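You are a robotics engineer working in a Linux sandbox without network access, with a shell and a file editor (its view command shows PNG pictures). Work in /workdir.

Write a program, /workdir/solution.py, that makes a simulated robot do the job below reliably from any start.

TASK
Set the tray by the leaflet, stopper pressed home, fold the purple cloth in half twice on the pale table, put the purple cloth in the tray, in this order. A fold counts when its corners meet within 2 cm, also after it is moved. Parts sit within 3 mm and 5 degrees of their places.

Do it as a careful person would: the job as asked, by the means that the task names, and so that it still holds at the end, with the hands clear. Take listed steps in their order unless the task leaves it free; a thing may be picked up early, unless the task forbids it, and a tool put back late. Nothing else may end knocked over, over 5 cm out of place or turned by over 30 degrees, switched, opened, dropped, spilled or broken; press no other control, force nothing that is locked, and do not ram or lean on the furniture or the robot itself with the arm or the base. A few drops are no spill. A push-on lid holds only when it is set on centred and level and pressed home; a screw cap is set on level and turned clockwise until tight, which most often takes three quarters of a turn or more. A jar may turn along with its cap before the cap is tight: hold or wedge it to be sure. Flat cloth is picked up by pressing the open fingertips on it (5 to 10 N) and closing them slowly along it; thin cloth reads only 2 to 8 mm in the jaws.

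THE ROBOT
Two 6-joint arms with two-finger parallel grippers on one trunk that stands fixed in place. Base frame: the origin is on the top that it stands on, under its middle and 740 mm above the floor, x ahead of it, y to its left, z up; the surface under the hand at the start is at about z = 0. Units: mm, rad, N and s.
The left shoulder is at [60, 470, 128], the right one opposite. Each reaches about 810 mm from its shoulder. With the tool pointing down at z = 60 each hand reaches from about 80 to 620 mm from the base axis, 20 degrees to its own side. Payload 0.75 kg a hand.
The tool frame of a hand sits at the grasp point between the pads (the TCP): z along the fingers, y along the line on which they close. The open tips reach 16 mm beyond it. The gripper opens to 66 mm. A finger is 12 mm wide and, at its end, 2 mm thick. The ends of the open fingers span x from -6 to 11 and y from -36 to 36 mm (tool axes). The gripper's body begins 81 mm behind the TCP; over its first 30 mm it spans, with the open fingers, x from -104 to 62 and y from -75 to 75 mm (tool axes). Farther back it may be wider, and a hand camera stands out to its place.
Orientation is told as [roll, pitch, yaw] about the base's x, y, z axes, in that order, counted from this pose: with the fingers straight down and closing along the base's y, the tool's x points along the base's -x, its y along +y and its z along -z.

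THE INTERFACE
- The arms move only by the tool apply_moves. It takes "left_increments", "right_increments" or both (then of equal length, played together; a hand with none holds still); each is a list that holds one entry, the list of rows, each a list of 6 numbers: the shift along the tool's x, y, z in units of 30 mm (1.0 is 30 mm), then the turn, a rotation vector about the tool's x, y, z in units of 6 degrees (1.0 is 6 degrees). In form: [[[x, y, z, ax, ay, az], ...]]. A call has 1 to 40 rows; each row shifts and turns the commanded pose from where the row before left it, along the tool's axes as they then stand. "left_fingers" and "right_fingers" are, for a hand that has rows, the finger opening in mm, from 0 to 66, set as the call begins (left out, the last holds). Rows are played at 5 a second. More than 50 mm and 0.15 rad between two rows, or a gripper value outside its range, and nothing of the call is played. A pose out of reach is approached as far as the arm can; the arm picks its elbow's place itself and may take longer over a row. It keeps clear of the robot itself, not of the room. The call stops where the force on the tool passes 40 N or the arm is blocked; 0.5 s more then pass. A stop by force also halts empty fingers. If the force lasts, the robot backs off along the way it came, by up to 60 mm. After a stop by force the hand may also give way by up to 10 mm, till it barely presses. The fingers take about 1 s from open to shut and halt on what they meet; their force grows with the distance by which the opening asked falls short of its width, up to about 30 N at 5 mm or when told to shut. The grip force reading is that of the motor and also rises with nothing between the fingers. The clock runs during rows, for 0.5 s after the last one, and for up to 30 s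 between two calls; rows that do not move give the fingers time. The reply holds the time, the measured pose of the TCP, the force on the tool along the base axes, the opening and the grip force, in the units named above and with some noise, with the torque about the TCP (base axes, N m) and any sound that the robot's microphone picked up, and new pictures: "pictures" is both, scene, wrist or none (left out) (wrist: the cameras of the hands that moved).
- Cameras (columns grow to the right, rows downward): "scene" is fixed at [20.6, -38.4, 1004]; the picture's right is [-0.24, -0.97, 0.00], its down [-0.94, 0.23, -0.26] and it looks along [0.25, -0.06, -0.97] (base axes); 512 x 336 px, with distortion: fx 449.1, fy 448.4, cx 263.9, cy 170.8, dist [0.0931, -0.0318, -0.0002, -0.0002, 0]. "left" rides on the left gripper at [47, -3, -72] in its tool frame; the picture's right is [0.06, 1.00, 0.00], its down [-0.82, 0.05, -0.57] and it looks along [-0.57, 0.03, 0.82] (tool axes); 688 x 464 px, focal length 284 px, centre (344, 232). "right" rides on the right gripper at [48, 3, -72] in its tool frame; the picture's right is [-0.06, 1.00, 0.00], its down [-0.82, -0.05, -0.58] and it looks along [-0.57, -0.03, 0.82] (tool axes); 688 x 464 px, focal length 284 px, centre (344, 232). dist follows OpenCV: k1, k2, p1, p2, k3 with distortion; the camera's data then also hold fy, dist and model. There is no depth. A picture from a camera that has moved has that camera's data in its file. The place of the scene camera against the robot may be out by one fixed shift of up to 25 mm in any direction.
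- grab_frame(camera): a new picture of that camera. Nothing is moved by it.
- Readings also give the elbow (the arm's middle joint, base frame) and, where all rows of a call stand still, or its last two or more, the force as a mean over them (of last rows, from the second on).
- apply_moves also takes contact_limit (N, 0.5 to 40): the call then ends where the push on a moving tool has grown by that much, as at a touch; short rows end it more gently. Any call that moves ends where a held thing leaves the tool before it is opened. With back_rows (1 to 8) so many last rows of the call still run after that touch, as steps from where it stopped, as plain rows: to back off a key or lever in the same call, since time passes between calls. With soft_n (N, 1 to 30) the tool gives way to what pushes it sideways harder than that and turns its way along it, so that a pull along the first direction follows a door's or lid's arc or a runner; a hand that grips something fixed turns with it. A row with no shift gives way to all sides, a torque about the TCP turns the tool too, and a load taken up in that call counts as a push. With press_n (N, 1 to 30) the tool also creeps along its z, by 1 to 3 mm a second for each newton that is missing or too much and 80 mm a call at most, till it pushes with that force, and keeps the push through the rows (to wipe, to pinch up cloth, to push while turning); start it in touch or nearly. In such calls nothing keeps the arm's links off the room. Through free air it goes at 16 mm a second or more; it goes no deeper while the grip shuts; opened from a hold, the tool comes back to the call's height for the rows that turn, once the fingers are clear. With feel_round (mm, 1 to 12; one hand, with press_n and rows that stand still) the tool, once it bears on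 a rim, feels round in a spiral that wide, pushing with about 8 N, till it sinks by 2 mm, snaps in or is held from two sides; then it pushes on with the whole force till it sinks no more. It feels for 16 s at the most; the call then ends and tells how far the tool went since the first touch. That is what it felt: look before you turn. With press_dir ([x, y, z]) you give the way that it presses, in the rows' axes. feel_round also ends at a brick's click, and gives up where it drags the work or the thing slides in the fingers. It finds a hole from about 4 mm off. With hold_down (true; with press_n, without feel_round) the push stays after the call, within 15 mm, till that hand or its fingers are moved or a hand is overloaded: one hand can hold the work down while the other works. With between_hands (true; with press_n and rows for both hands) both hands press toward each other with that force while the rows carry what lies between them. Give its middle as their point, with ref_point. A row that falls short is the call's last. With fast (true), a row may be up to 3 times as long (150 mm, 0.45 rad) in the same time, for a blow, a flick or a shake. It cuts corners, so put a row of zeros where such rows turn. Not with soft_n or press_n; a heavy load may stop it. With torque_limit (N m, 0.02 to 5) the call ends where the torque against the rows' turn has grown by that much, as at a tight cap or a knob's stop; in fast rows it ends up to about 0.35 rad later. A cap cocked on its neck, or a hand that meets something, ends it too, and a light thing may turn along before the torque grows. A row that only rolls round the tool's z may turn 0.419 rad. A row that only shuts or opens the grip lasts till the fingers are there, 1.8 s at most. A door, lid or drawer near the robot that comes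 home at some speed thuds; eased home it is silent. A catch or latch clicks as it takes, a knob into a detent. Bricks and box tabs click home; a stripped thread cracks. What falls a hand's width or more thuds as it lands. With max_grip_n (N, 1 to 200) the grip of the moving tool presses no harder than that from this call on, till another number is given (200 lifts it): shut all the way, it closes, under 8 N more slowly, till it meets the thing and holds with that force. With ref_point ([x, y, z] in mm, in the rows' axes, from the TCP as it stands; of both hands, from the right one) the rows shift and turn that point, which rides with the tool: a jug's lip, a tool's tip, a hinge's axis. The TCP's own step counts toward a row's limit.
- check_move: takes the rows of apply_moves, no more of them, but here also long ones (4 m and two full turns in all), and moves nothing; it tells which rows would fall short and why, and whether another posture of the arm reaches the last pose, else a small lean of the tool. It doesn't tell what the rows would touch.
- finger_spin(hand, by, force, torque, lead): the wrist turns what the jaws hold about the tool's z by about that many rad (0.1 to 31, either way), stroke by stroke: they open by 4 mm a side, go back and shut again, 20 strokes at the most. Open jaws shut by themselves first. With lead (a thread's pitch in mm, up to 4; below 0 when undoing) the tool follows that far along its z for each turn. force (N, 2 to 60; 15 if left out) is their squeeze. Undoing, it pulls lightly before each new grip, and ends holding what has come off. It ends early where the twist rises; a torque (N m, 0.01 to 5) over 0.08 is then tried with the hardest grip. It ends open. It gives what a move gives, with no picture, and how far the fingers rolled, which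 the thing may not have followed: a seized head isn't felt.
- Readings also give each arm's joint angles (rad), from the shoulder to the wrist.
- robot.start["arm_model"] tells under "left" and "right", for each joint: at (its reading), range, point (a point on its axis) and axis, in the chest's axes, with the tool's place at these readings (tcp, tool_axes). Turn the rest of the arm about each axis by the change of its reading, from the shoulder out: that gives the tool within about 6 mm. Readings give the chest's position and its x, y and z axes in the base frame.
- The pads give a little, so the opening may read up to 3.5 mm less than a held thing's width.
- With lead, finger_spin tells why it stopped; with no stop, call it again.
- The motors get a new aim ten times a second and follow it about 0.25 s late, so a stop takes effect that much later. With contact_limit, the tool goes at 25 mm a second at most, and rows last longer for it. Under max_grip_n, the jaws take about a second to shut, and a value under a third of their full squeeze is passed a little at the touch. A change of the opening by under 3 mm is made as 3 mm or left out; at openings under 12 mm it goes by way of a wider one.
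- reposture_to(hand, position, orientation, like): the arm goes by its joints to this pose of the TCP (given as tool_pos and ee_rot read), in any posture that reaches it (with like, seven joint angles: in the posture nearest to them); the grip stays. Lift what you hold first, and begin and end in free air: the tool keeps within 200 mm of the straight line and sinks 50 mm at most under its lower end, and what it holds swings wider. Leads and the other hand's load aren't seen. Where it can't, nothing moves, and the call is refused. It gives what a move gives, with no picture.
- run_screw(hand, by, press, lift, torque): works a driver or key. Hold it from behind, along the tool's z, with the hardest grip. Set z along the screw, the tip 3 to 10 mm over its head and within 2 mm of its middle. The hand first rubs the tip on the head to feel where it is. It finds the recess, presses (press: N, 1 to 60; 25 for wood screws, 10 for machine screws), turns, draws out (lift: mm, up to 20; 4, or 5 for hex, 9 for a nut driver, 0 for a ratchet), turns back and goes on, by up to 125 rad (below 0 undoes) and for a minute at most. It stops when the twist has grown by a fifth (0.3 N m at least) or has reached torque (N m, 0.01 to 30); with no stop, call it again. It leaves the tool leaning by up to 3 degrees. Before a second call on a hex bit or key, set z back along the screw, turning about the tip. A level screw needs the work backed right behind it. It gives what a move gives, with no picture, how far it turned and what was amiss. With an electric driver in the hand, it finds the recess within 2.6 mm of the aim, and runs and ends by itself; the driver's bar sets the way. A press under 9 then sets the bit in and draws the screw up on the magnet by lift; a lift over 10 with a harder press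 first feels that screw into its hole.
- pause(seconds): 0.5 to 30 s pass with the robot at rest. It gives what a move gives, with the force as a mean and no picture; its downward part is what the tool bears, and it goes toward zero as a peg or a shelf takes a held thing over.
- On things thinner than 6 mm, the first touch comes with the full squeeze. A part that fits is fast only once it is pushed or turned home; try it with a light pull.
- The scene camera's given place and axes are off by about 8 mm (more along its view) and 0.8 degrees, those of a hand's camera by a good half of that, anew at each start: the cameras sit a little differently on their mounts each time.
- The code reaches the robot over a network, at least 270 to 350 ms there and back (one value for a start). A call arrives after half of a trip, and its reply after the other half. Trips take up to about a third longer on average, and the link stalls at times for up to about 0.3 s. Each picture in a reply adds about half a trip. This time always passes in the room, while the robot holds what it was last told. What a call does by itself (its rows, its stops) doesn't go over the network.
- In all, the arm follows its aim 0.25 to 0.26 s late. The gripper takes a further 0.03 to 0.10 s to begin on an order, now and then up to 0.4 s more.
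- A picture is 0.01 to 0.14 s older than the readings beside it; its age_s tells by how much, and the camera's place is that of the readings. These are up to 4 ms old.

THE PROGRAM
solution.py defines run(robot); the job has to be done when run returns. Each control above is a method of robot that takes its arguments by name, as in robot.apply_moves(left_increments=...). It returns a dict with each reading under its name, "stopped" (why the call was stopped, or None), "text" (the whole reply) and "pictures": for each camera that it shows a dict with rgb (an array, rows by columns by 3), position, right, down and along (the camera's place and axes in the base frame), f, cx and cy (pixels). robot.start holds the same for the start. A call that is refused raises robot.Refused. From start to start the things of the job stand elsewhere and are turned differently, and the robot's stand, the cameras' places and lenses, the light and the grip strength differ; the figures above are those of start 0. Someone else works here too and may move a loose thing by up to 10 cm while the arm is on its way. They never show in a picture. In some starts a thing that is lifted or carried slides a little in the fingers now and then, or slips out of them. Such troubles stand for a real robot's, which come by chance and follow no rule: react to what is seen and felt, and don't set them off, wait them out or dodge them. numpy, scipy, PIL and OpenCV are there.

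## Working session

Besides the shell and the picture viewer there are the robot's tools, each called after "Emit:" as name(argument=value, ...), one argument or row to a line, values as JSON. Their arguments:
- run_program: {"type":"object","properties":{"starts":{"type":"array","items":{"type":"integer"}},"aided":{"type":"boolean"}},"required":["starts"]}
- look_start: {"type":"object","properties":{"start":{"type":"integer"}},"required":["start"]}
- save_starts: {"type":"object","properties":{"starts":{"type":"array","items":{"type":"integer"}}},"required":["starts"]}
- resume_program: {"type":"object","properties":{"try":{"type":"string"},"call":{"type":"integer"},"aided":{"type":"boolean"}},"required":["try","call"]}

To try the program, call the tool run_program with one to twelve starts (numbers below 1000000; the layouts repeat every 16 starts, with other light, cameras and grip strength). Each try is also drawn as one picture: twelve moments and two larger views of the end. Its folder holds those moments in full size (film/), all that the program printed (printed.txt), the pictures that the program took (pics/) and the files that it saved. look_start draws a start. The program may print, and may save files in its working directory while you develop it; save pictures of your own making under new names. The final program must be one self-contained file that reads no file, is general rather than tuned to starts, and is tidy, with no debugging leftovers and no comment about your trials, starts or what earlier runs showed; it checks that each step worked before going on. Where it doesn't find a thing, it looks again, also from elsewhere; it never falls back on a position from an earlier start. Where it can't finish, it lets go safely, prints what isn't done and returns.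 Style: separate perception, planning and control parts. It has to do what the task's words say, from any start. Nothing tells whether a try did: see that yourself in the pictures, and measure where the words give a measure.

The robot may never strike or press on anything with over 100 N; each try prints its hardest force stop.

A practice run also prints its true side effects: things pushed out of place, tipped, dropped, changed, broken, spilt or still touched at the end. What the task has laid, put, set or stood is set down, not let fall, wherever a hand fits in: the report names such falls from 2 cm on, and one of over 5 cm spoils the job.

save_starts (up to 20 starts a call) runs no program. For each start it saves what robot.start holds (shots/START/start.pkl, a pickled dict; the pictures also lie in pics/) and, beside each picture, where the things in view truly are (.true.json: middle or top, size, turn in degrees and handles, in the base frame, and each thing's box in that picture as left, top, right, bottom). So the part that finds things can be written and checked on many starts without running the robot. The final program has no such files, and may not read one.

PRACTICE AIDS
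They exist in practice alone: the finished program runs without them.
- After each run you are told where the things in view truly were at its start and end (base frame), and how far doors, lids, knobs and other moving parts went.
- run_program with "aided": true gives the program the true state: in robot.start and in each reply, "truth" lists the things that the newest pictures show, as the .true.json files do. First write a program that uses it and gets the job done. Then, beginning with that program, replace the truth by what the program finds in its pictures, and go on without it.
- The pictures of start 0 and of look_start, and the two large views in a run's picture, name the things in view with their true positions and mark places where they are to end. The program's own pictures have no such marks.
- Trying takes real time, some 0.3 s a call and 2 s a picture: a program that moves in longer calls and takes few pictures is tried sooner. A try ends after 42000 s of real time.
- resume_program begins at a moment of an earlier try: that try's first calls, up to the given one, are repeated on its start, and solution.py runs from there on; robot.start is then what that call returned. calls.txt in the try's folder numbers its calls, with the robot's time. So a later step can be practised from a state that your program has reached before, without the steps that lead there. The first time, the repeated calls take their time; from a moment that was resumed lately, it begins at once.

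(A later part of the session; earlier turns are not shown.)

Emit:
run_program(
  starts=[176,177,179,180,181,182,184,185,186,187,188,189],
  aided=true,
)

```text
start 176: the program ran to its end; ended at 1213 s after 443 calls; force stops 0; side effects: none; picture: runs/106_start176/film.png
truly, at the start (base frame, mm): compress tray middle [320.0, -365.0, 11.0], turned -94.0 degrees; teal flask middle [435.0, 15.0, 36.0], turned 173.0 degrees; dipping bowl middle [394.0, 180.0, 25.0], turned 92.0 degrees; cork stopper middle [317.0, 234.0, 21.0], turned -66.0 degrees; purple cloth middle [379.0, -25.0, 21.0], its own corners [[407.0, 13.0, 3.0], [388.0, -100.0, 1.0], [336.0, 37.0, 21.0], [369.0, 97.0, 2.0]], 22% lying open; pale table top [335.0, -60.0, 0.0], turned -90.0 degrees; tray top [324.0, -320.0, 8.0], turned -94.0 degrees; small board middle [308.0, 230.0, 10.0], turned -66.0 degrees; leaflet middle [593.0, -53.0, 133.0], turned -95.0 degrees; yellow t-shirt middle [324.0, 445.0, 35.0], its own corners (two of the hem, then the upper outer ends) [[263.0, 443.0, 2.0], [320.0, 448.0, 1.0], [357.0, 352.0, 1.0], [280.0, 516.0, 1.0]], the middle of its top edge [407.0, 431.0, 2.0], 19% lying open
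truly, at the end (base frame, mm): compress tray middle [321.0, -365.0, 11.0], turned -94.0 degrees; teal flask middle [366.0, -471.0, 44.0], turned 111.0 degrees; dipping bowl middle [269.0, -464.0, 29.0], turned -93.0 degrees; cork stopper middle [366.0, -471.0, 81.0], turned -170.0 degrees; purple cloth middle [322.0, -308.0, 11.0], its own corners [[388.0, -247.0, 9.0], [384.0, -238.0, 9.0], [394.0, -236.0, 11.0], [390.0, -243.0, 24.0]], 26% lying open; pale table top [335.0, -60.0, 0.0], turned -90.0 degrees; tray top [324.0, -320.0, 8.0], turned -94.0 degrees; yellow t-shirt middle [324.0, 445.0, 35.0], its own corners (two of the hem, then the upper outer ends) [[263.0, 443.0, 2.0], [320.0, 448.0, 1.0], [357.0, 352.0, 1.0], [280.0, 516.0, 1.0]], the middle of its top edge [407.0, 431.0, 2.0], 19% lying open; small board middle [307.0, 231.0, 10.0], turned -66.0 degrees

start 177: the program ran to its end; ended at 2956 s after 1088 calls; force stops 0; side effects: none; picture: runs/106_start177/film.png
truly, at the start (base frame, mm): compress tray middle [357.0, -372.0, 11.0], turned -82.0 degrees; teal flask middle [449.0, 25.0, 36.0], turned 4.0 degrees; dipping bowl middle [330.0, 74.0, 21.0], turned -16.0 degrees; cork stopper middle [321.0, 239.0, 21.0], turned -88.0 degrees; purple cloth middle [376.0, -6.0, 21.0], its own corners [[395.0, 30.0, 1.0], [414.0, -93.0, 1.0], [374.0, 37.0, 5.0], [337.0, 88.0, 49.0]], 23% lying open; pale table top [335.0, -60.0, 0.0], turned -90.0 degrees; tray top [351.0, -327.0, 8.0], turned -82.0 degrees; small board middle [311.0, 238.0, 10.0], turned -88.0 degrees; leaflet middle [615.0, -41.0, 133.0], turned -91.0 degrees; yellow t-shirt middle [323.0, 445.0, 35.0], its own corners (two of the hem, then the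 upper outer ends) [[262.0, 443.0, 2.0], [320.0, 448.0, 1.0], [357.0, 352.0, 1.0], [280.0, 516.0, 1.0]], the middle of its top edge [407.0, 431.0, 2.0], 19% lying open
truly, at the end (base frame, mm): compress tray middle [357.0, -372.0, 11.0], turned -82.0 degrees; teal flask middle [423.0, -466.0, 44.0], turned -17.0 degrees; dipping bowl middle [327.0, -479.0, 29.0], turned -13.0 degrees; cork stopper middle [423.0, -466.0, 81.0], turned 166.0 degrees; purple cloth middle [318.0, -6.0, 3.0], its own corners [[186.0, -156.0, 1.0], [403.0, -129.0, 1.0], [383.0, 137.0, 6.0], [184.0, 136.0, 1.0]], 82% lying open; pale table top [335.0, -60.0, 0.0], turned -90.0 degrees; tray top [352.0, -327.0, 8.0], turned -82.0 degrees; yellow t-shirt middle [323.0, 445.0, 35.0], its own corners (two of the hem, then the upper outer ends) [[262.0, 443.0, 2.0], [320.0, 448.0, 1.0], [357.0, 352.0, 1.0], [280.0, 516.0, 1.0]], the middle of its top edge [407.0, 431.0, 2.0], 19% lying open; small board middle [310.0, 238.0, 10.0], turned -88.0 degrees
Not done: folding the cloth and putting it in the tray (time).

start 179: the program ran to its end; ended at 3138 s after 1086 calls; force stops 0; side effects: none; picture: runs/106_start179/film.png
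truly, at the start (base frame, mm): compress tray middle [347.0, -368.0, 11.0], turned -87.0 degrees; teal flask middle [365.0, 183.0, 44.0], turned 147.0 degrees; dipping bowl middle [443.0, 32.0, 21.0], turned 80.0 degrees; cork stopper middle [338.0, 238.0, 21.0], turned -93.0 degrees; purple cloth middle [350.0, 4.0, 19.0], its own corners [[378.0, 50.0, 1.0], [365.0, -74.0, 1.0], [311.0, 62.0, 22.0], [327.0, 128.0, 2.0]], 23% lying open; pale table top [335.0, -60.0, 0.0], turned -90.0 degrees; tray top [344.0, -323.0, 8.0], turned -87.0 degrees; small board middle [328.0, 239.0, 10.0], turned -93.0 degrees; leaflet middle [616.0, -52.0, 133.0], turned -92.0 degrees; yellow t-shirt middle [324.0, 445.0, 35.0], its own corners (two of the hem, then the upper outer ends) [[263.0, 443.0, 2.0], [320.0, 448.0, 1.0], [357.0, 352.0, 1.0], [280.0, 516.0, 1.0]], the middle of its top edge [407.0, 431.0, 2.0], 19% lying open
truly, at the end (base frame, mm): compress tray middle [347.0, -368.0, 11.0], turned -87.0 degrees; teal flask middle [405.0, -467.0, 44.0], turned -2.0 degrees; dipping bowl middle [308.0, -473.0, 29.0], turned 68.0 degrees; cork stopper middle [405.0, -467.0, 81.0], turned 165.0 degrees; purple cloth middle [340.0, -313.0, 12.0], its own corners [[270.0, -247.0, 9.0], [277.0, -252.0, 22.0], [269.0, -250.0, 9.0], [275.0, -246.0, 10.0]], 26% lying open; pale table top [335.0, -60.0, 0.0], turned -90.0 degrees; tray top [344.0, -323.0, 8.0], turned -87.0 degrees; small board middle [328.0, 241.0, 10.0], turned -94.0 degrees

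start 180: the program ran to its end; ended at 2927 s after 965 calls; force stops 0; side effects: none; picture: runs/106_start180/film.png
truly, at the start (base frame, mm): compress tray middle [292.0, -400.0, 11.0], turned -82.0 degrees; teal flask middle [297.0, 60.0, 36.0], turned -55.0 degrees; dipping bowl middle [127.0, 196.0, 26.0], turned 51.0 degrees; cork stopper middle [263.0, 190.0, 21.0], turned -94.0 degrees; purple cloth middle [261.0, -40.0, 18.0], its own corners [[288.0, 1.0, 1.0], [295.0, -132.0, 1.0], [258.0, 7.0, 9.0], [216.0, 64.0, 1.0]], 24% lying open; pale table top [285.0, -110.0, 0.0], turned -90.0 degrees; tray top [285.0, -355.0, 8.0], turned -82.0 degrees; small board middle [253.0, 191.0, 10.0], turned -94.0 degrees; leaflet middle [573.0, -126.0, 133.0], turned -93.0 degrees; yellow t-shirt middle [274.0, 395.0, 35.0], its own corners (two of the hem, then the upper outer ends) [[213.0, 393.0, 2.0], [270.0, 398.0, 1.0], [307.0, 302.0, 1.0], [230.0, 466.0, 1.0]], the middle of its top edge [357.0, 381.0, 2.0], 19% lying open
truly, at the end (base frame, mm): compress tray middle [292.0, -400.0, 11.0], turned -82.0 degrees; teal flask middle [359.0, -494.0, 44.0], turned -145.0 degrees; dipping bowl middle [262.0, -508.0, 29.0], turned -144.0 degrees; cork stopper middle [359.0, -494.0, 81.0], turned 164.0 degrees; purple cloth middle [289.0, -348.0, 11.0], its own corners [[346.0, -268.0, 9.0], [346.0, -276.0, 14.0], [352.0, -277.0, 9.0], [336.0, -283.0, 16.0]], 26% lying open; pale table top [285.0, -110.0, 0.0], turned -90.0 degrees; tray top [286.0, -356.0, 8.0], turned -82.0 degrees; yellow t-shirt middle [274.0, 395.0, 35.0], its own corners (two of the hem, then the upper outer ends) [[213.0, 393.0, 2.0], [270.0, 398.0, 1.0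], [307.0, 302.0, 1.0], [230.0, 466.0, 1.0]], the middle of its top edge [357.0, 381.0, 2.0], 19% lying open; small board middle [252.0, 192.0, 10.0], turned -94.0 degrees; leaflet middle [573.0, -126.0, 133.0], turned -93.0 degrees

start 181: the program did not end by itself; ended at 442 s after 175 calls; force stops 0; side effects: none; picture: runs/106_start181/film.png
truly, at the start (base frame, mm): compress tray middle [355.0, -409.0, 11.0], turned -110.0 degrees; teal flask middle [234.0, 309.0, 18.0], turned -9.0 degrees; dipping bowl middle [447.0, -65.0, 21.0], turned -150.0 degrees; cork stopper middle [305.0, 186.0, 21.0], turned -99.0 degrees; purple cloth middle [298.0, -55.0, 18.0], its own corners [[336.0, -20.0, 2.0], [343.0, -150.0, 1.0], [275.0, 8.0, 34.0], [270.0, 65.0, 4.0]], 24% lying open; pale table top [335.0, -110.0, 0.0], turned -90.0 degrees; tray top [370.0, -367.0, 8.0], turned -110.0 degrees; small board middle [296.0, 187.0, 10.0], turned -99.0 degrees; leaflet middle [620.0, -110.0, 133.0], turned -90.0 degrees; yellow t-shirt middle [323.0, 395.0, 34.0], its own corners (two of the hem, then the upper outer ends) [[262.0, 393.0, 2.0], [320.0, 398.0, 1.0], [357.0, 302.0, 1.0], [280.0, 466.0, 1.0]], the middle of its top edge [407.0, 381.0, 2.0], 19% lying open
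truly, at the end (base frame, mm): compress tray middle [355.0, -409.0, 11.0], turned -110.0 degrees; dipping bowl middle [467.0, 1.0, 21.0], turned -154.0 degrees; purple cloth middle [298.0, -55.0, 18.0], its own corners [[336.0, -20.0, 2.0], [343.0, -150.0, 1.0], [266.0, 13.0, 24.0], [270.0, 65.0, 4.0]], 24% lying open; pale table top [335.0, -110.0, 0.0], turned -90.0 degrees; tray top [370.0, -367.0, 8.0], turned -110.0 degrees; small board middle [295.0, 188.0, 10.0], turned -99.0 degrees; yellow t-shirt middle [323.0, 395.0, 34.0], its own corners (two of the hem, then the upper outer ends) [[262.0, 393.0, 2.0], [320.0, 398.0, 1.0], [357.0, 302.0, 1.0], [280.0, 466.0, 1.0]], the middle of its top edge [407.0, 381.0, 2.0], 19% lying open; leaflet middle [620.0, -110.0, 133.0], turned -90.0 degrees

start 182: the program ran to its end; ended at 2520 s after 720 calls; force stops 0; side effects: none; picture: runs/106_start182/film.png
truly, at the start (base frame, mm): compress tray middle [289.0, -338.0, 11.0], turned -94.0 degrees; teal flask middle [332.0, 104.0, 36.0], turned 133.0 degrees; dipping bowl middle [149.0, 269.0, 25.0], turned 61.0 degrees; cork stopper middle [290.0, 248.0, 21.0], turned -93.0 degrees; purple cloth middle [324.0, -19.0, 17.0], its own corners [[377.0, -7.0, 3.0], [376.0, -104.0, 1.0], [297.0, 26.0, 27.0], [298.0, 79.0, 4.0]], 25% lying open; pale table top [285.0, -60.0, 0.0], turned -90.0 degrees; tray top [293.0, -294.0, 8.0], turned -94.0 degrees; small board middle [280.0, 248.0, 10.0], turned -93.0 degrees; leaflet middle [578.0, -62.0, 133.0], turned -89.0 degrees; yellow t-shirt middle [273.0, 445.0, 35.0], its own corners (two of the hem, then the upper outer ends) [[212.0, 443.0, 2.0], [270.0, 448.0, 1.0], [307.0,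 352.0, 1.0], [230.0, 516.0, 1.0]], the middle of its top edge [357.0, 431.0, 2.0], 19% lying open
truly, at the end (base frame, mm): compress tray middle [290.0, -339.0, 11.0], turned -94.0 degrees; teal flask middle [335.0, -444.0, 44.0], turned 103.0 degrees; dipping bowl middle [237.0, -437.0, 29.0], turned 47.0 degrees; cork stopper middle [335.0, -444.0, 81.0], turned 165.0 degrees; purple cloth middle [324.0, -19.0, 17.0], its own corners [[377.0, -7.0, 3.0], [376.0, -104.0, 1.0], [297.0, 26.0, 27.0], [298.0, 79.0, 4.0]], 25% lying open; pale table top [285.0, -60.0, 0.0], turned -90.0 degrees; tray top [293.0, -294.0, 8.0], turned -94.0 degrees; yellow t-shirt middle [273.0, 445.0, 35.0], its own corners (two of the hem, then the upper outer ends) [[212.0, 443.0, 2.0], [270.0, 448.0, 1.0], [307.0, 352.0, 1.0], [230.0, 516.0, 1.0]], the middle of its top edge [357.0, 431.0, 2.0], 19% lying open; small board middle [280.0, 249.0, 10.0], turned -93.0 degrees
Not done: setting the tray and folding the cloth and putting it in the tray (the bowl is not in its place).

start 184: the program ran to its end; ended at 2896 s after 983 calls; force stops 0; side effects: none; picture: runs/106_start184/film.png
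truly, at the start (base frame, mm): compress tray middle [332.0, -377.0, 11.0], turned -99.0 degrees; teal flask middle [454.0, -149.0, 36.0], turned -117.0 degrees; dipping bowl middle [176.0, 245.0, 21.0], turned 144.0 degrees; cork stopper middle [359.0, 259.0, 21.0], turned -89.0 degrees; purple cloth middle [405.0, -44.0, 20.0], its own corners [[431.0, 1.0, 3.0], [444.0, -118.0, 1.0], [374.0, 3.0, 26.0], [368.0, 70.0, 3.0]], 24% lying open; pale table top [335.0, -60.0, 0.0], turned -90.0 degrees; tray top [339.0, -332.0, 8.0], turned -99.0 degrees; leaflet middle [614.0, -38.0, 133.0], turned -94.0 degrees; small board middle [349.0, 259.0, 10.0], turned -89.0 degrees; yellow t-shirt middle [323.0, 445.0, 35.0], its own corners (two of the hem, then the upper outer ends) [[262.0, 443.0, 2.0], [320.0, 448.0, 1.0], [357.0, 352.0, 1.0], [280.0, 516.0, 1.0]], the middle of its top edge [407.0, 431.0, 2.0], 19% lying open
truly, at the end (base frame, mm): compress tray middle [332.0, -377.0, 11.0], turned -99.0 degrees; teal flask middle [368.0, -486.0, 44.0], turned 39.0 degrees; dipping bowl middle [271.0, -471.0, 29.0], turned 96.0 degrees; cork stopper middle [368.0, -486.0, 81.0], turned 166.0 degrees; purple cloth middle [265.0, 56.0, 3.0], its own corners [[107.0, 13.0, 3.0], [116.0, 7.0, 3.0], [401.0, -20.0, 21.0], [398.0, -18.0, 13.0]], 49% lying open; pale table top [335.0, -60.0, 0.0], turned -90.0 degrees; tray top [339.0, -332.0, 8.0], turned -99.0 degrees; yellow t-shirt middle [324.0, 445.0, 34.0], its own corners (two of the hem, then the upper outer ends) [[262.0, 443.0, 2.0], [320.0, 448.0, 1.0], [357.0, 352.0, 1.0], [280.0, 516.0, 1.0]], the middle of its top edge [407.0, 431.0, 2.0], 19% lying open; small board middle [347.0, 260.0, 10.0], turned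 -89.0 degrees
Not done: folding the cloth and putting it in the tray (the cloth is not folded twice and in the tray).

start 185: the program ran to its end; ended at 890 s after 348 calls; force stops 0; side effects: none; picture: runs/106_start185/film.png
truly, at the start (base frame, mm): compress tray middle [312.0, -330.0, 11.0], turned -82.0 degrees; teal flask middle [440.0, 89.0, 36.0], turned -48.0 degrees; dipping bowl middle [367.0, 196.0, 21.0], turned 93.0 degrees; cork stopper middle [360.0, 309.0, 21.0], turned -90.0 degrees; purple cloth middle [333.0, 76.0, 19.0], its own corners [[352.0, 116.0, 1.0], [363.0, -17.0, 1.0], [349.0, 108.0, 25.0], [283.0, 172.0, 2.0]], 22% lying open; pale table top [335.0, -10.0, 0.0], turned -90.0 degrees; tray top [306.0, -286.0, 8.0], turned -82.0 degrees; small board middle [350.0, 309.0, 10.0], turned -90.0 degrees; leaflet middle [617.0, -13.0, 133.0], turned -93.0 degrees; yellow t-shirt middle [323.0, 495.0, 35.0], its own corners (two of the hem, then the upper outer ends) [[262.0, 493.0, 2.0], [320.0, 498.0, 1.0], [357.0, 402.0, 1.0], [280.0, 566.0, 1.0]], the middle of its top edge [407.0, 481.0, 2.0], 19% lying open
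truly, at the end (base frame, mm): compress tray middle [312.0, -330.0, 11.0], turned -82.0 degrees; teal flask middle [379.0, -423.0, 44.0], turned 102.0 degrees; dipping bowl middle [282.0, -438.0, 29.0], turned 1.0 degrees; cork stopper middle [379.0, -423.0, 81.0], turned 120.0 degrees; purple cloth middle [302.0, -276.0, 11.0], its own corners [[226.0, -214.0, 14.0], [227.0, -215.0, 15.0], [222.0, -220.0, 9.0], [226.0, -214.0, 9.0]], 26% lying open; pale table top [335.0, -10.0, 0.0], turned -90.0 degrees; tray top [306.0, -286.0, 8.0], turned -82.0 degrees; yellow t-shirt middle [323.0, 495.0, 35.0], its own corners (two of the hem, then the upper outer ends) [[262.0, 493.0, 2.0], [320.0, 498.0, 1.0], [357.0, 402.0, 1.0], [280.0, 566.0, 1.0]], the middle of its top edge [407.0, 481.0, 2.0], 19% lying open; small board middle [349.0, 310.0, 10.0], turned -90.0 degrees

start 186: the program ran to its end; ended at 1028 s after 397 calls; force stops 0; side effects: none; picture: runs/106_start186/film.png
truly, at the start (base frame, mm): compress tray middle [357.0, -367.0, 11.0], turned -71.0 degrees; teal flask middle [387.0, 315.0, 44.0], turned -94.0 degrees; dipping bowl middle [319.0, 86.0, 21.0], turned -27.0 degrees; cork stopper middle [326.0, 250.0, 21.0], turned -77.0 degrees; purple cloth middle [381.0, -8.0, 21.0], its own corners [[395.0, 35.0, 3.0], [408.0, -83.0, 1.0], [328.0, 22.0, 43.0], [338.0, 103.0, 44.0]], 21% lying open; pale table top [335.0, -60.0, 0.0], turned -90.0 degrees; tray top [343.0, -324.0, 8.0], turned -71.0 degrees; small board middle [317.0, 247.0, 10.0], turned -77.0 degrees; leaflet middle [625.0, -62.0, 133.0], turned -92.0 degrees; yellow t-shirt middle [324.0, 445.0, 35.0], its own corners (two of the hem, then the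 upper outer ends) [[263.0, 443.0, 2.0], [320.0, 448.0, 1.0], [357.0, 352.0, 1.0], [280.0, 516.0, 1.0]], the middle of its top edge [407.0, 431.0, 2.0], 19% lying open
truly, at the end (base frame, mm): compress tray middle [357.0, -367.0, 11.0], turned -72.0 degrees; teal flask middle [439.0, -448.0, 44.0], turned 67.0 degrees; dipping bowl middle [346.0, -478.0, 29.0], turned -106.0 degrees; cork stopper middle [439.0, -448.0, 81.0], turned 166.0 degrees; purple cloth middle [336.0, -317.0, 11.0], its own corners [[250.0, -277.0, 9.0], [256.0, -265.0, 10.0], [249.0, -265.0, 12.0], [250.0, -270.0, 12.0]], 27% lying open; pale table top [335.0, -60.0, 0.0], turned -90.0 degrees; tray top [343.0, -324.0, 8.0], turned -72.0 degrees; small board middle [316.0, 248.0, 10.0], turned -77.0 degrees

start 187: the program did not end by itself; ended at 368 s after 141 calls; force stops 0; side effects: none; picture: runs/106_start187/film.png
truly, at the start (base frame, mm): compress tray middle [328.0, -339.0, 11.0], turned -98.0 degrees; teal flask middle [430.0, 79.0, 36.0], turned -140.0 degrees; dipping bowl middle [225.0, 319.0, 29.0], turned -139.0 degrees; cork stopper middle [318.0, 284.0, 21.0], turned -85.0 degrees; purple cloth middle [321.0, 78.0, 18.0], its own corners [[363.0, 110.0, 1.0], [337.0, -11.0, 1.0], [326.0, 122.0, 30.0], [320.0, 204.0, 3.0]], 24% lying open; pale table top [335.0, -10.0, 0.0], turned -90.0 degrees; tray top [334.0, -294.0, 8.0], turned -98.0 degrees; small board middle [308.0, 284.0, 10.0], turned -85.0 degrees; leaflet middle [611.0, -11.0, 133.0], turned -89.0 degrees; yellow t-shirt middle [323.0, 495.0, 35.0], its own corners (two of the hem, then the upper outer ends) [[262.0, 493.0, 2.0], [320.0, 498.0, 1.0], [357.0, 402.0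, 1.0], [280.0, 566.0, 1.0]], the middle of its top edge [407.0, 481.0, 2.0], 19% lying open
truly, at the end (base frame, mm): compress tray middle [327.0, -339.0, 11.0], turned -98.0 degrees; teal flask middle [365.0, -446.0, 44.0], turned 49.0 degrees; dipping bowl middle [225.0, 319.0, 29.0], turned -139.0 degrees; cork stopper middle [214.0, 79.0, 11.0], turned -122.0 degrees; purple cloth middle [321.0, 78.0, 18.0], its own corners [[363.0, 110.0, 1.0], [337.0, -11.0, 1.0], [326.0, 122.0, 30.0], [320.0, 204.0, 3.0]], 24% lying open; pale table top [335.0, -10.0, 0.0], turned -90.0 degrees; tray top [333.0, -294.0, 8.0], turned -98.0 degrees; small board middle [308.0, 283.0, 10.0], turned -85.0 degrees; yellow t-shirt middle [323.0, 495.0, 35.0], its own corners (two of the hem, then the upper outer ends) [[262.0, 493.0, 2.0], [320.0, 498.0, 1.0], [357.0, 402.0, 1.0], [280.0, 566.0, 1.0]], the middle of its top edge [407.0, 481.0, 2.0], 19% lying open; leaflet middle [611.0, -11.0, 133.0], turned -89.0 degrees

start 188: the program ran to its end; ended at 2950 s after 995 calls; force stops 0; side effects: none; picture: runs/106_start188/film.png
truly, at the start (base frame, mm): compress tray middle [351.0, -408.0, 11.0], turned -72.0 degrees; teal flask middle [387.0, 21.0, 36.0], turned 102.0 degrees; dipping bowl middle [246.0, 214.0, 29.0], turned 7.0 degrees; cork stopper middle [317.0, 187.0, 21.0], turned -79.0 degrees; purple cloth middle [371.0, -74.0, 19.0], its own corners [[392.0, -30.0, 1.0], [415.0, -149.0, 1.0], [367.0, -34.0, 39.0], [349.0, 47.0, 1.0]], 24% lying open; pale table top [335.0, -110.0, 0.0], turned -90.0 degrees; tray top [337.0, -365.0, 8.0], turned -72.0 degrees; small board middle [307.0, 185.0, 10.0], turned -79.0 degrees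; leaflet middle [624.0, -122.0, 133.0], turned -88.0 degrees; yellow t-shirt middle [324.0, 395.0, 35.0], its own corners (two of the hem, then the upper outer ends) [[263.0, 393.0, 2.0], [320.0, 398.0, 1.0], [357.0, 302.0, 1.0], [280.0, 466.0, 1.0]], the middle of its top edge [407.0, 381.0, 2.0], 19% lying open
truly, at the end (base frame, mm): compress tray middle [350.0, -407.0, 11.0], turned -72.0 degrees; teal flask middle [432.0, -487.0, 44.0], turned 55.0 degrees; dipping bowl middle [340.0, -518.0, 29.0], turned -17.0 degrees; purple cloth middle [330.0, -61.0, 4.0], its own corners [[420.0, -198.0, 1.0], [219.0, -208.0, 1.0], [191.0, 75.0, 14.0], [390.0, 73.0, 2.0]], 76% lying open; pale table top [335.0, -110.0, 0.0], turned -90.0 degrees; tray top [336.0, -364.0, 8.0], turned -72.0 degrees; yellow t-shirt middle [324.0, 395.0, 35.0], its own corners (two of the hem, then the upper outer ends) [[263.0, 393.0, 2.0], [320.0, 398.0, 1.0], [357.0, 302.0, 1.0], [280.0, 466.0, 1.0]], the middle of its top edge [407.0, 381.0, 2.0], 19% lying open; small board middle [306.0, 186.0, 10.0], turned -78.0 degrees; leaflet middle [624.0, -122.0, 133.0], turned -88.0 degrees
Not done: folding the cloth and putting it in the tray (time).

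start 189: the program ran to its end; ended at 2943 s after 1176 calls; force stops 0; side effects: none; picture: runs/106_start189/film.png
truly, at the start (base frame, mm): compress tray middle [343.0, -385.0, 11.0], turned -85.0 degrees; teal flask middle [389.0, -100.0, 36.0], turned -127.0 degrees; dipping bowl middle [417.0, 54.0, 21.0], turned -152.0 degrees; cork stopper middle [354.0, 245.0, 21.0], turned -88.0 degrees; purple cloth middle [362.0, -15.0, 20.0], its own corners [[383.0, 25.0, 1.0], [371.0, -79.0, 1.0], [313.0, 38.0, 23.0], [337.0, 105.0, 1.0]], 24% lying open; pale table top [335.0, -60.0, 0.0], turned -90.0 degrees; tray top [339.0, -340.0, 8.0], turned -85.0 degrees; small board middle [344.0, 244.0, 10.0], turned -88.0 degrees; leaflet middle [620.0, -60.0, 133.0], turned -90.0 degrees; yellow t-shirt middle [323.0, 445.0, 35.0], its own corners (two of the hem, then the upper outer ends) [[262.0, 443.0, 2.0], [320.0, 448.0, 1.0], [357.0, 352.0, 1.0], [280.0, 516.0, 1.0]], the middle of its top edge [407.0, 431.0, 2.0], 19% lying open
truly, at the end (base frame, mm): compress tray middle [343.0, -385.0, 11.0], turned -85.0 degrees; teal flask middle [404.0, -482.0, 44.0], turned 81.0 degrees; dipping bowl middle [307.0, -490.0, 29.0], turned -155.0 degrees; cork stopper middle [404.0, -482.0, 81.0], turned 174.0 degrees; purple cloth middle [322.0, 13.0, 3.0], its own corners [[398.0, -136.0, 2.0], [186.0, -119.0, 1.0], [196.0, 136.0, 1.0], [378.0, 129.0, 8.0]], 78% lying open; pale table top [335.0, -60.0, 0.0], turned -90.0 degrees; tray top [339.0, -340.0, 8.0], turned -85.0 degrees; yellow t-shirt middle [323.0, 445.0, 35.0], its own corners (two of the hem, then the upper outer ends) [[262.0, 443.0, 2.0], [320.0, 448.0, 1.0], [357.0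, 352.0, 1.0], [280.0, 516.0, 1.0]], the middle of its top edge [407.0, 431.0, 2.0], 19% lying open; small board middle [344.0, 245.0, 10.0], turned -88.0 degrees
Not done: folding the cloth and putting it in the tray (time).
```

```bash
cd /workdir; python3 dev/s2.py 106 | sed 's/\(!there[^!]*!\)\( \1\)*/\1/g' | cut -c1-1500; for s in 181 187; do echo $s; cat runs/106_start$s/printed.txt | tail -5; tail -4 runs/106_start$s/log.txt | cut -c1-200; tail -2 runs/106_start$s/calls.txt; stat -c %y runs/106_start$s/log.txt; done
```

```text
== 106_start176 tray 153 t=337
 163 t=373  L2:321 P141shhx R0:370 P241sth= LAY0@228 O(215x288 2,3) LAY0@244 O(247x292 -1,16) stroke tip(-16,-12,2)/(-26,-3,1) O(246x292 -2,17) LAY0@278 O(224x289 3,1) LAY0-@296 O(249x291 2,13) tip(-12,4,4)/(-16,1,8) O(249x290 2,12) LAY0@329 O(258x290 4,6) LAY0@347 O(237x292 -2,11) tip(-14,4,9)/(-11,5,1) O(237x292 -2,11) LAY1@371 S1@377(ex 8,-1 sup 0.878 c8 s3.9 T18/23/294) H5.29/19 H12.5/19 H8.07/11 LAY2@407 S2@412(ex 8,0 sup 0.81 c9 s7.2 T11/19/30) scoop2.2 S2@439(ex 2,4 sup 0.923 c5 s3.9 T10/10/17) !DONE TRUE pairs 10 10 max 17!
== 106_start177 tray 226 t=556
 236 t=591  R1:246 R1:238 L3:301 P175shhx R0:242 R0:265 L3:292 P205sth= LAY0@341 O(209x250 3,128)
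 347 t=953  L2:390 P236sth= LAY0@383 O(218x274 -2,37) stroke stroke tip(-34,-22,3)/(-41,-32,1) O(219x274 -2,40) LAY0@425 O(247x282 21,-3) stroke tip(-22,21,4)/(-31,10,1) O(247x282 22,-3) LAY0-@458 O(247x287 -1,24) stroke tip(-19,16,16)/(-19,23,17) O(249x286 -0,20) LAY0-@489 O(250x286 19,-1) stroke tip(-18,-14,15)/(-21,-16,15) O(250x286 19,-1) LAY0@521 O(270x288 -2,12) tip(-11,-15,6)/(-14,-7,1) O(270x287 -1,12) LAY0@545 O(237x287 16,-4) stroke tip(-20,12,7)/(-27,2,1) O(238x286 18,-3) LAY0@577 O(236x290 -0,21) stroke tip(-17,-20,6)/(-23,-11,1) O(236x290 1,19) LAY0-@609 O(248x290 17,0) stroke tip(-16,-4,15)/(-19,-6,16) grab1.1>(-8,-2,12) O(248x290 5,0) LAY0-@655 O(246x290 2,15) stroke tip(-12,6,14)/(-12,10,14) grab1.1>(-3,6,10) O(247x290 2,5) LAY0@699 O(247x290 3,-2) LAY0@717 O(237x289 2,11) tip(-8,-9,1)/(-2,-8,1) O(237x289 1,10)
 729 t=1969  L2:302 R0:302 P240shh= LAY0@781 O(230x276 26,13) stroke tip(-21,14,7)/(-32,6,1) tip(-8,-14,11)/(-10,-12,1) O(228x276 21,12) LAY0@819 O(233x284 2,22) stroke tip(-20,2,2)/(-27,-10,1) O(232x283 2,20) LAY0-@853 O(265x289 18,5) stroke tip(-14,-4,17)/(-16,-4,17) grab0.8>(-10,-1,14) O(266x288 7,4) LAY0-@896 O(220x289 -2,12) tip(-12,1,8)/(-13,4,9) O(220x289 -2,12) LAY0@920 O(277x290 4,1) LAY0@938 O(242x294 3,13) tip(-14,-2,10)/(-10,7,1) O(242x294 3,14) LAY0@961 O(234x291 6,3) LAY0-@982 O(242x294 1,15) stroke tip(-15,-3,12)/(-17,1,15) grab1.3>(-10,1,12) O(243x294 1,10) LAY0@1026 O(248x289 12,2) tip(-8,10,1)/(-6,8,1) O(249x289 12,2) LAY0@1050 O(245x292 3,20) stroke tip(-20,-11,4)/(-26,1,1) O(250x290 3,23) LAY0@1082
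== 106_start179 tray 181 t=373
 191 t=408  L3:312 P203shhx L0:284 R2:287 P252stt R2:369 P234mth= LAY0@295 O(257x286 85,4)
 301 t=747  R2:378 P247mth= LAY0@337 O(283x266 38,1) stroke stroke tip(-37,-10,9)/(-69,-30,1) O(283x267 39,1) LAY0@384 O(219x281 -1,4) LAY0-@401 O(248x288 10,7) tip(-4,-12,0)/(-2,-15,1) O(248x288 10,7) LAY0@424 O(273x292 2,3) LAY0@442 O(238x292 6,1) LAY1@458 S1@464(ex 8,-9 sup 0.834 c5 s6.7 T6/22/303)
 464 t=1243  R0:328 P237sthx [stop stopped in row 5 (right h] R3:344 P228stt R0:246 R0:248 L1:345 P263mhh= LAY0@587 O(265x290 14,3) tip(-13,-4,0)/(-22,5,1) O(266x290 13,2) LAY0@611 O(232x292 5,2) LAY0-@628 O(248x292 12,2) tip(-12,-4,10)/(-12,-4,12) O(248x292 12,2) LAY0@650 O(270x292 4,3) LAY0@666 O(231x294 12,2) tip(-13,4,5)/(-9,3,1) O(230x294 12,0) LAY0@689 O(233x294 8,4) LAY0-@708 O(230x295 10,3) tip(-9,-1,10)/(-12,3,14) grab1.3>(-2,1,4) O(231x294 3,2) LAY0@742 O(242x293 3,3) LAY0@759 O(235x294 8,2) LAY1@775 S1@781(ex 10,-6 sup 0.857 c12 s4.3 T7/8/297) H14.3/6
 783 t=2183  R0:339 P225mhhx R3:236 R3:262 L0:275 P127mthx L3:253 L3:264 R2:261 R2:257 L3:332 P281mhh= LAY0@932 O(240x292 12,9) tip(-11,-3,7)/(-6,-1,7) O(240x292 12,8) LAY0@954 O(231x290 4,20) stroke tip(-14,-9,12)/(-16,-6,13) grab1.3>(-10,-5,4) O(232x290 6,11) LAY0@992 O(237x291 10,4) tip(-8,5,1)/(-4,6,3) O(237x291 11,3) LAY1@1016 S1@1022(ex 7,-3 sup 0.807 c8 s4.8 T11/12/294) H8.97/8 H7.79/8 H4.41/8 LAY2@1052 S2@1057(ex 5,1 sup 0.923 c6 s3.7 T5/8/15) scoop2.3 S2@1082(ex 2,3 sup 0.946 c5 s2.8 T3/5/16) !DONE TRUE pairs 3 5 max 16!
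== 106_start180 tray 132 t=311
 142 t=347  L3:302 R1:303 P262shh= [stop stopped in row 4 (right h] LAY0@198 O(238x292 3,6) LAY0@215 O(240x293 5,4) LAY1@232 S1@238(ex 11,-4 sup 0.834 c13 s4.4 T10/19/301) H14.9/1
 240 t=646  L0:232 R3:286 R3:290 P203mtt R1:311 P149stt R3:321 [stop stopped in row 4 (left ha] L1:349 [stop stopped in row 4 (right h] [stop stopped in row 4 (right h] P228mth= LAY0@382 O(258x286 6,4) LAY0@400 O(244x291 13,3) tip(-12,-2,13)/(-6,-4,13) grab1.3>(2,-1,6) O(244x289 5,4) LAY1@434 S1@440(ex 8,0 sup 0.883 c6 s4.0 T7/9/295) H13.6/5
 442 t=1284  R2:295 L0:272 R2:309 L0:354 P262mhh= LAY0@511 O(221x290 -2,4) LAY0@527 O(247x292 16,4) stroke tip(-10,5,14)/(-4,2,13) grab1>(-3,-0,12) O(245x292 8,4) LAY1@568 S1@574(ex 8,-6 sup 0.816 c12 s5.7 T14/20/301) H4.7/1 H5.1/1 LAY2@596 S2@601(ex 23,6 sup 0.628 c26 s11.5 T7/11/48)
 601 t=1790  L0:375 P267shh= LAY0@633 O(232x290 2,12) tip(-11,4,11)/(-7,8,11) grab1.7>(3,7,8) O(235x292 4,8) LAY0@667 O(236x292 11,3) tip(-9,7,17)/(-4,4,16) grab1>(-3,5,13) O(236x292 10,3) LAY1@701 S1@707(ex 12,-3 sup 0.888 c5 s3.2 T7/14/302) H5.25/1 H3.46/1 LAY2@728 S2@733(ex 10,0 sup 0.809 c11 s6.4 T9/9/32) scoop2 S2@758(ex 2,3 sup 0.532 c67 s67.0 T6/10/42) !the cloth does not lie well in the tray!
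 768 t=2312  R3:226 R3:226 L1:326 P258mhh= LAY0@819 O(250x288 20,4) stroke tip(-14,2,17)/(-10,-1,18) grab1.3>(1,-1,14) O(252x290 6,4) LAY0@860 O(234x294 4,12) tip(-12,3,10)/(-11,8,10) grab1.3>(-6,8,12) O(235x293 4,12) LAY1@894 S1@900(ex 10,-2 sup 0.909 c6 s3.4 T4/24/295) H11.4/1 H9.12/1 H3.57/1 LAY2@931 S2@936(ex 8,0 sup 0.875 c9 s4.4 T8/9/21) scoop2.3 S2@961(ex 1,6 sup 0.954 c5 s2.2 T8/9/19) !DONE TRUE pairs 8 9 max 19!
== 106_start181
== 106_start182
== 106_start184 tray 184 t=389
 194 t=426  L3:351 P275shh= LAY0@232 O(236x291 3,1) LAY0@250 O(247x293 5,5) LAY1@268 S1@274(ex 8,0 sup 0.913 c7 s2.7 T9/20/296) H11.8/8
 276 t=675  R3:374 P276mhh= LAY0@310 O(245x294 1,-1) LAY0@328 O(235x294 5,7) LAY1@345 S1@351(ex 7,-2 sup 0.843 c7 s3.8 T3/5/297) H11.6/1
 353 t=932  R3:369 P277shh= LAY0@389 O(219x291 4,2) LAY0@408 O(233x292 6,5) LAY1@425 S1@431(ex 6,-0 sup 0.871 c10 s3.4 T5/7/298) H13.5/6
 433 t=1179  R0:361 P251mthx R3:234 R3:284 !the cloth has slipped out of the fingers!
 504 t=1411  L3:355 P212sthx L0:249 L0:259 [stop stopped in row 4 (right h] R1:354 P269mhh= LAY0@594 O(252x292 2,13) tip(-13,1,9)/(-11,4,11) O(252x292 2,13) LAY0@618 O(249x294 8,2) LAY1@636 S1@642(ex 8,0 sup 0.897 c7 s3.2 T4/18/298) H12.7/8
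 644 t=1860  R1:377 P281shh= LAY0@679 O(236x290 4,9) tip(-9,-0,14)/(-7,-0,15) grab1.2>(2,3,11) O(236x290 4,2) LAY0@714 O(248x294 6,-0) LAY1@730 S1@736(ex 8,0 sup 0.913 c6 s3.0 T1/6/296) H13.5/1
 738 t=2156  R2:335 P209sthx [stop stopped in row 5 (right h] R2:454 P173mthx L2:339 P254shh= LAY0@838 O(216x284 -2,18) stroke tip(-11,-17,4)/(-9,-15,5) O(216x284 -2,20) LAY0@870 O(246x292 13,3) tip(-10,9,2)/(-6,6,1) O(246x291 13,3) LAY0-@894 O(249x292 -2,6) LAY0@912 O(244x294 5,3) LAY0@928 O(225x292 4,13) tip(-9,-9,8)/(-7,-8,10) O(225x292 4,12) LAY0@951 O(236x290 12,2) tip(-10,8,3)/(-6,6,1) O(236x290 11,2) LAY1@975 S1@981(ex 8,-2 sup 0.812 c18 s7.2 T9/11/296)
== 106_start185 tray 176 t=375
 186 t=410  L3:278 L3:268 R1:369 P263mhh= LAY0@244 O(243x294 2,1) LAY0@264 O(246x294 6,2) LAY1@282 S1@288(ex 6,-1 sup 0.899 c7 s3.0 T4/4/297) H-1.01/6 H5.92/6 LAY2@312 S2@317(ex 4,5 sup 0.952 c7 s2.7 T4/5/12) scoop2.6 S2@344(ex 2,2 sup 0.96 c4 s2.5 T2/5/9) !DONE TRUE pairs 2 5 max 9!
== 106_start186 tray 232 t=506
 242 t=541  R2:174 R2:196 L0:353 P235mth= LAY0@298 O(230x286 -1,2) LAY0@316 O(241x290 5,-1) LAY1@334 S1@340(ex 5,-5 sup 0.834 c4 s3.9 T4/7/298) H2.72/2 H1.02/2 LAY2@361 S2@366(ex 6,-2 sup 0.924 c9 s2.5 T7/8/17) scoop2.4 S2@393(ex 4,6 sup 0.925 c5 s3.4 T5/7/13) !DONE TRUE pairs 5 7 max 13!
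== 106_start187 [stop stopped in row 7 (right h] !a move was cut short: stopped in row 7 (right ha!
== 106_start188 tray 168 t=358
 178 t=394  L3:325 P253sht L2:187 L0:197 R1:263 R1:282 P167mtt R2:161 R2:259 L1:299 P176sht R2:249 R2:286 L0:256 R2:283 R2:297 P222mht [stop stopped in row 4 (right h] R2:377 P221mth= LAY0@417 O(233x285 17,-2)
 423 t=1208  R2:363 P256mhh= LAY0@455 O(254x286 23,-2) stroke tip(-17,9,10)/(-15,14,8) grab1.6>(-6,19,12) O(246x288 17,-2) LAY0@495 O(210x290 4,32) stroke stroke tip(-25,-10,17)/(-35,-13,21) grab1.4>(-16,-9,12) O(210x290 4,11) LAY0@550 O(224x292 18,2) stroke tip(-20,1,13)/(-18,7,12) grab1.2>(-12,4,5) O(224x290 11,2) LAY0@590 O(244x287 4,22) stroke tip(-18,-15,12)/(-23,-20,14) O(244x286 4,21) LAY0@624 O(242x289 14,4) tip(-13,8,8)/(-11,14,6) O(242x289 14,4)
 636 t=1815  L1:347 P270mhh= LAY0@674 O(238x288 3,1) LAY0@692 O(236x288 3,11) tip(-10,-4,15)/(-15,-10,15) grab0.8>(-6,-5,10) O(237x289 3,4) LAY1@728 S1@734(ex 8,-6 sup 0.789 c8 s6.4 T12/22/303) H10.9/1 !the left hand cannot pinch at [406. -81.]!
 747 t=2158  R1:352 [stop stopped in row 40 (right ] !a move was cut short: stopped in row 40 (right h!
 786 t=2309  L2:265 [stop stopped in row 4 (right h] R0:271 R1:287 P232mht R0:344 P268mhh= LAY0@886 O(243x286 8,-2) LAY0@902 O(231x288 3,15) stroke tip(-12,-6,3)/(-17,-12,1) O(231x288 3,13) LAY0@934 O(233x290 6,2) LAY0-@952 O(233x290 4,6) LAY0@971 O(242x290 6,3) LAY0@989
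== 106_start189 tray 456 t=942
 466 t=977  L3:341 P259shh= LAY0@512 O(244x280 -2,2) LAY0@532 O(245x279 4,4) LAY0@550 O(250x282 1,6) LAY0@569 O(248x280 6,4) LAY0@590 O(240x282 1,4) LAY0@609 O(248x280 3,4)
 615 t=1402  R1:337 P262mhh= LAY0@659 O(274x278 3,10) tip(-12,-7,8)/(-8,-1,1) O(274x278 3,10) LAY0@685 O(239x280 1,5) LAY0@704 O(250x280 2,11) tip(-13,-7,8)/(-8,-1,1) O(250x280 2,11) LAY0@729 O(246x281 3,5) LAY0-@747 O(250x280 2,17) stroke tip(-13,-1,12)/(-18,-1,15) grab1.6>(-12,-2,12) O(251x280 2,8) LAY0@794 O(248x280 3,5)
 800 t=1922  R0:338 P260mhh= LAY0@846 O(244x277 6,0) LAY0@866 O(243x278 5,16) stroke tip(-12,-10,3)/(-22,2,1) O(243x278 7,13) LAY0@903 O(220x280 4,0) LAY0-@921 O(251x278 4,17) stroke tip(-11,1,8)/(-15,2,11) O(251x278 4,10) LAY0@958 O(265x279 6,8)
 964 t=2366  L3:335 P267mhh= LAY0@998 O(228x277 8,18) stroke tip(-4,-3,1)/(-1,-1,1) O(229x277 7,5) LAY0@1035 O(245x278 1,24) stroke tip(-18,-6,1)/(-27,6,1) O(245x278 0,18) LAY0@1070 O(242x281 5,5) LAY0-@1088 O(280x278 1,19) stroke tip(-15,4,11)/(-19,5,13) grab1.2>(-12,3,10) O(279x278 -0,8) LAY0@1135 O(272x277 10,3) tip(-6,10,12)/(-2,7,20) grab1.6>(-6,13,1) O(269x282 10,5) LAY0@1170
181
152 t=366   [snd] heard: snap
156 t=373 check stopper [365 -523 80] tilt 0 sup 0.73 | err [-2.6 -0.1 -0.5] 0 [0.4 0.3 2.5]
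156 t=373 plan bowl (right -0.0871 57.5 False 0.785 [0.0 -0.0 -1.0] [275 -489 29.0] 0)
157 t=379 seen right bowl [464 -65 38] tilt 42 sup 0.10 | err [-2.9 -66 16.8] 0 last 0.228
174 439.0 s apply_moves
175 441.5 s apply_moves
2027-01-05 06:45:36.097616306 +0000
187
113 t=276 pressedlook [0.2 -0.2 -0.1] 0.621
119 t=286 check stopper [150 41 11.2] tilt 0 sup 0.58 | err [5.9 -6.4 0.2] 0 [-220 491 -69]
119 t=286 plan stopper (right -0.57 25 False 1.31 [0.0 0.0 -1.0] [370 -450 80] 0)
123 t=305 seen right stopper [150 44 12.8] tilt 0 sup 0.40 | err [-64 -35 1.8] 0 last 0.089
140 364.7 s apply_moves
141 367.2 s apply_moves
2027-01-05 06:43:31.181611741 +0000
```

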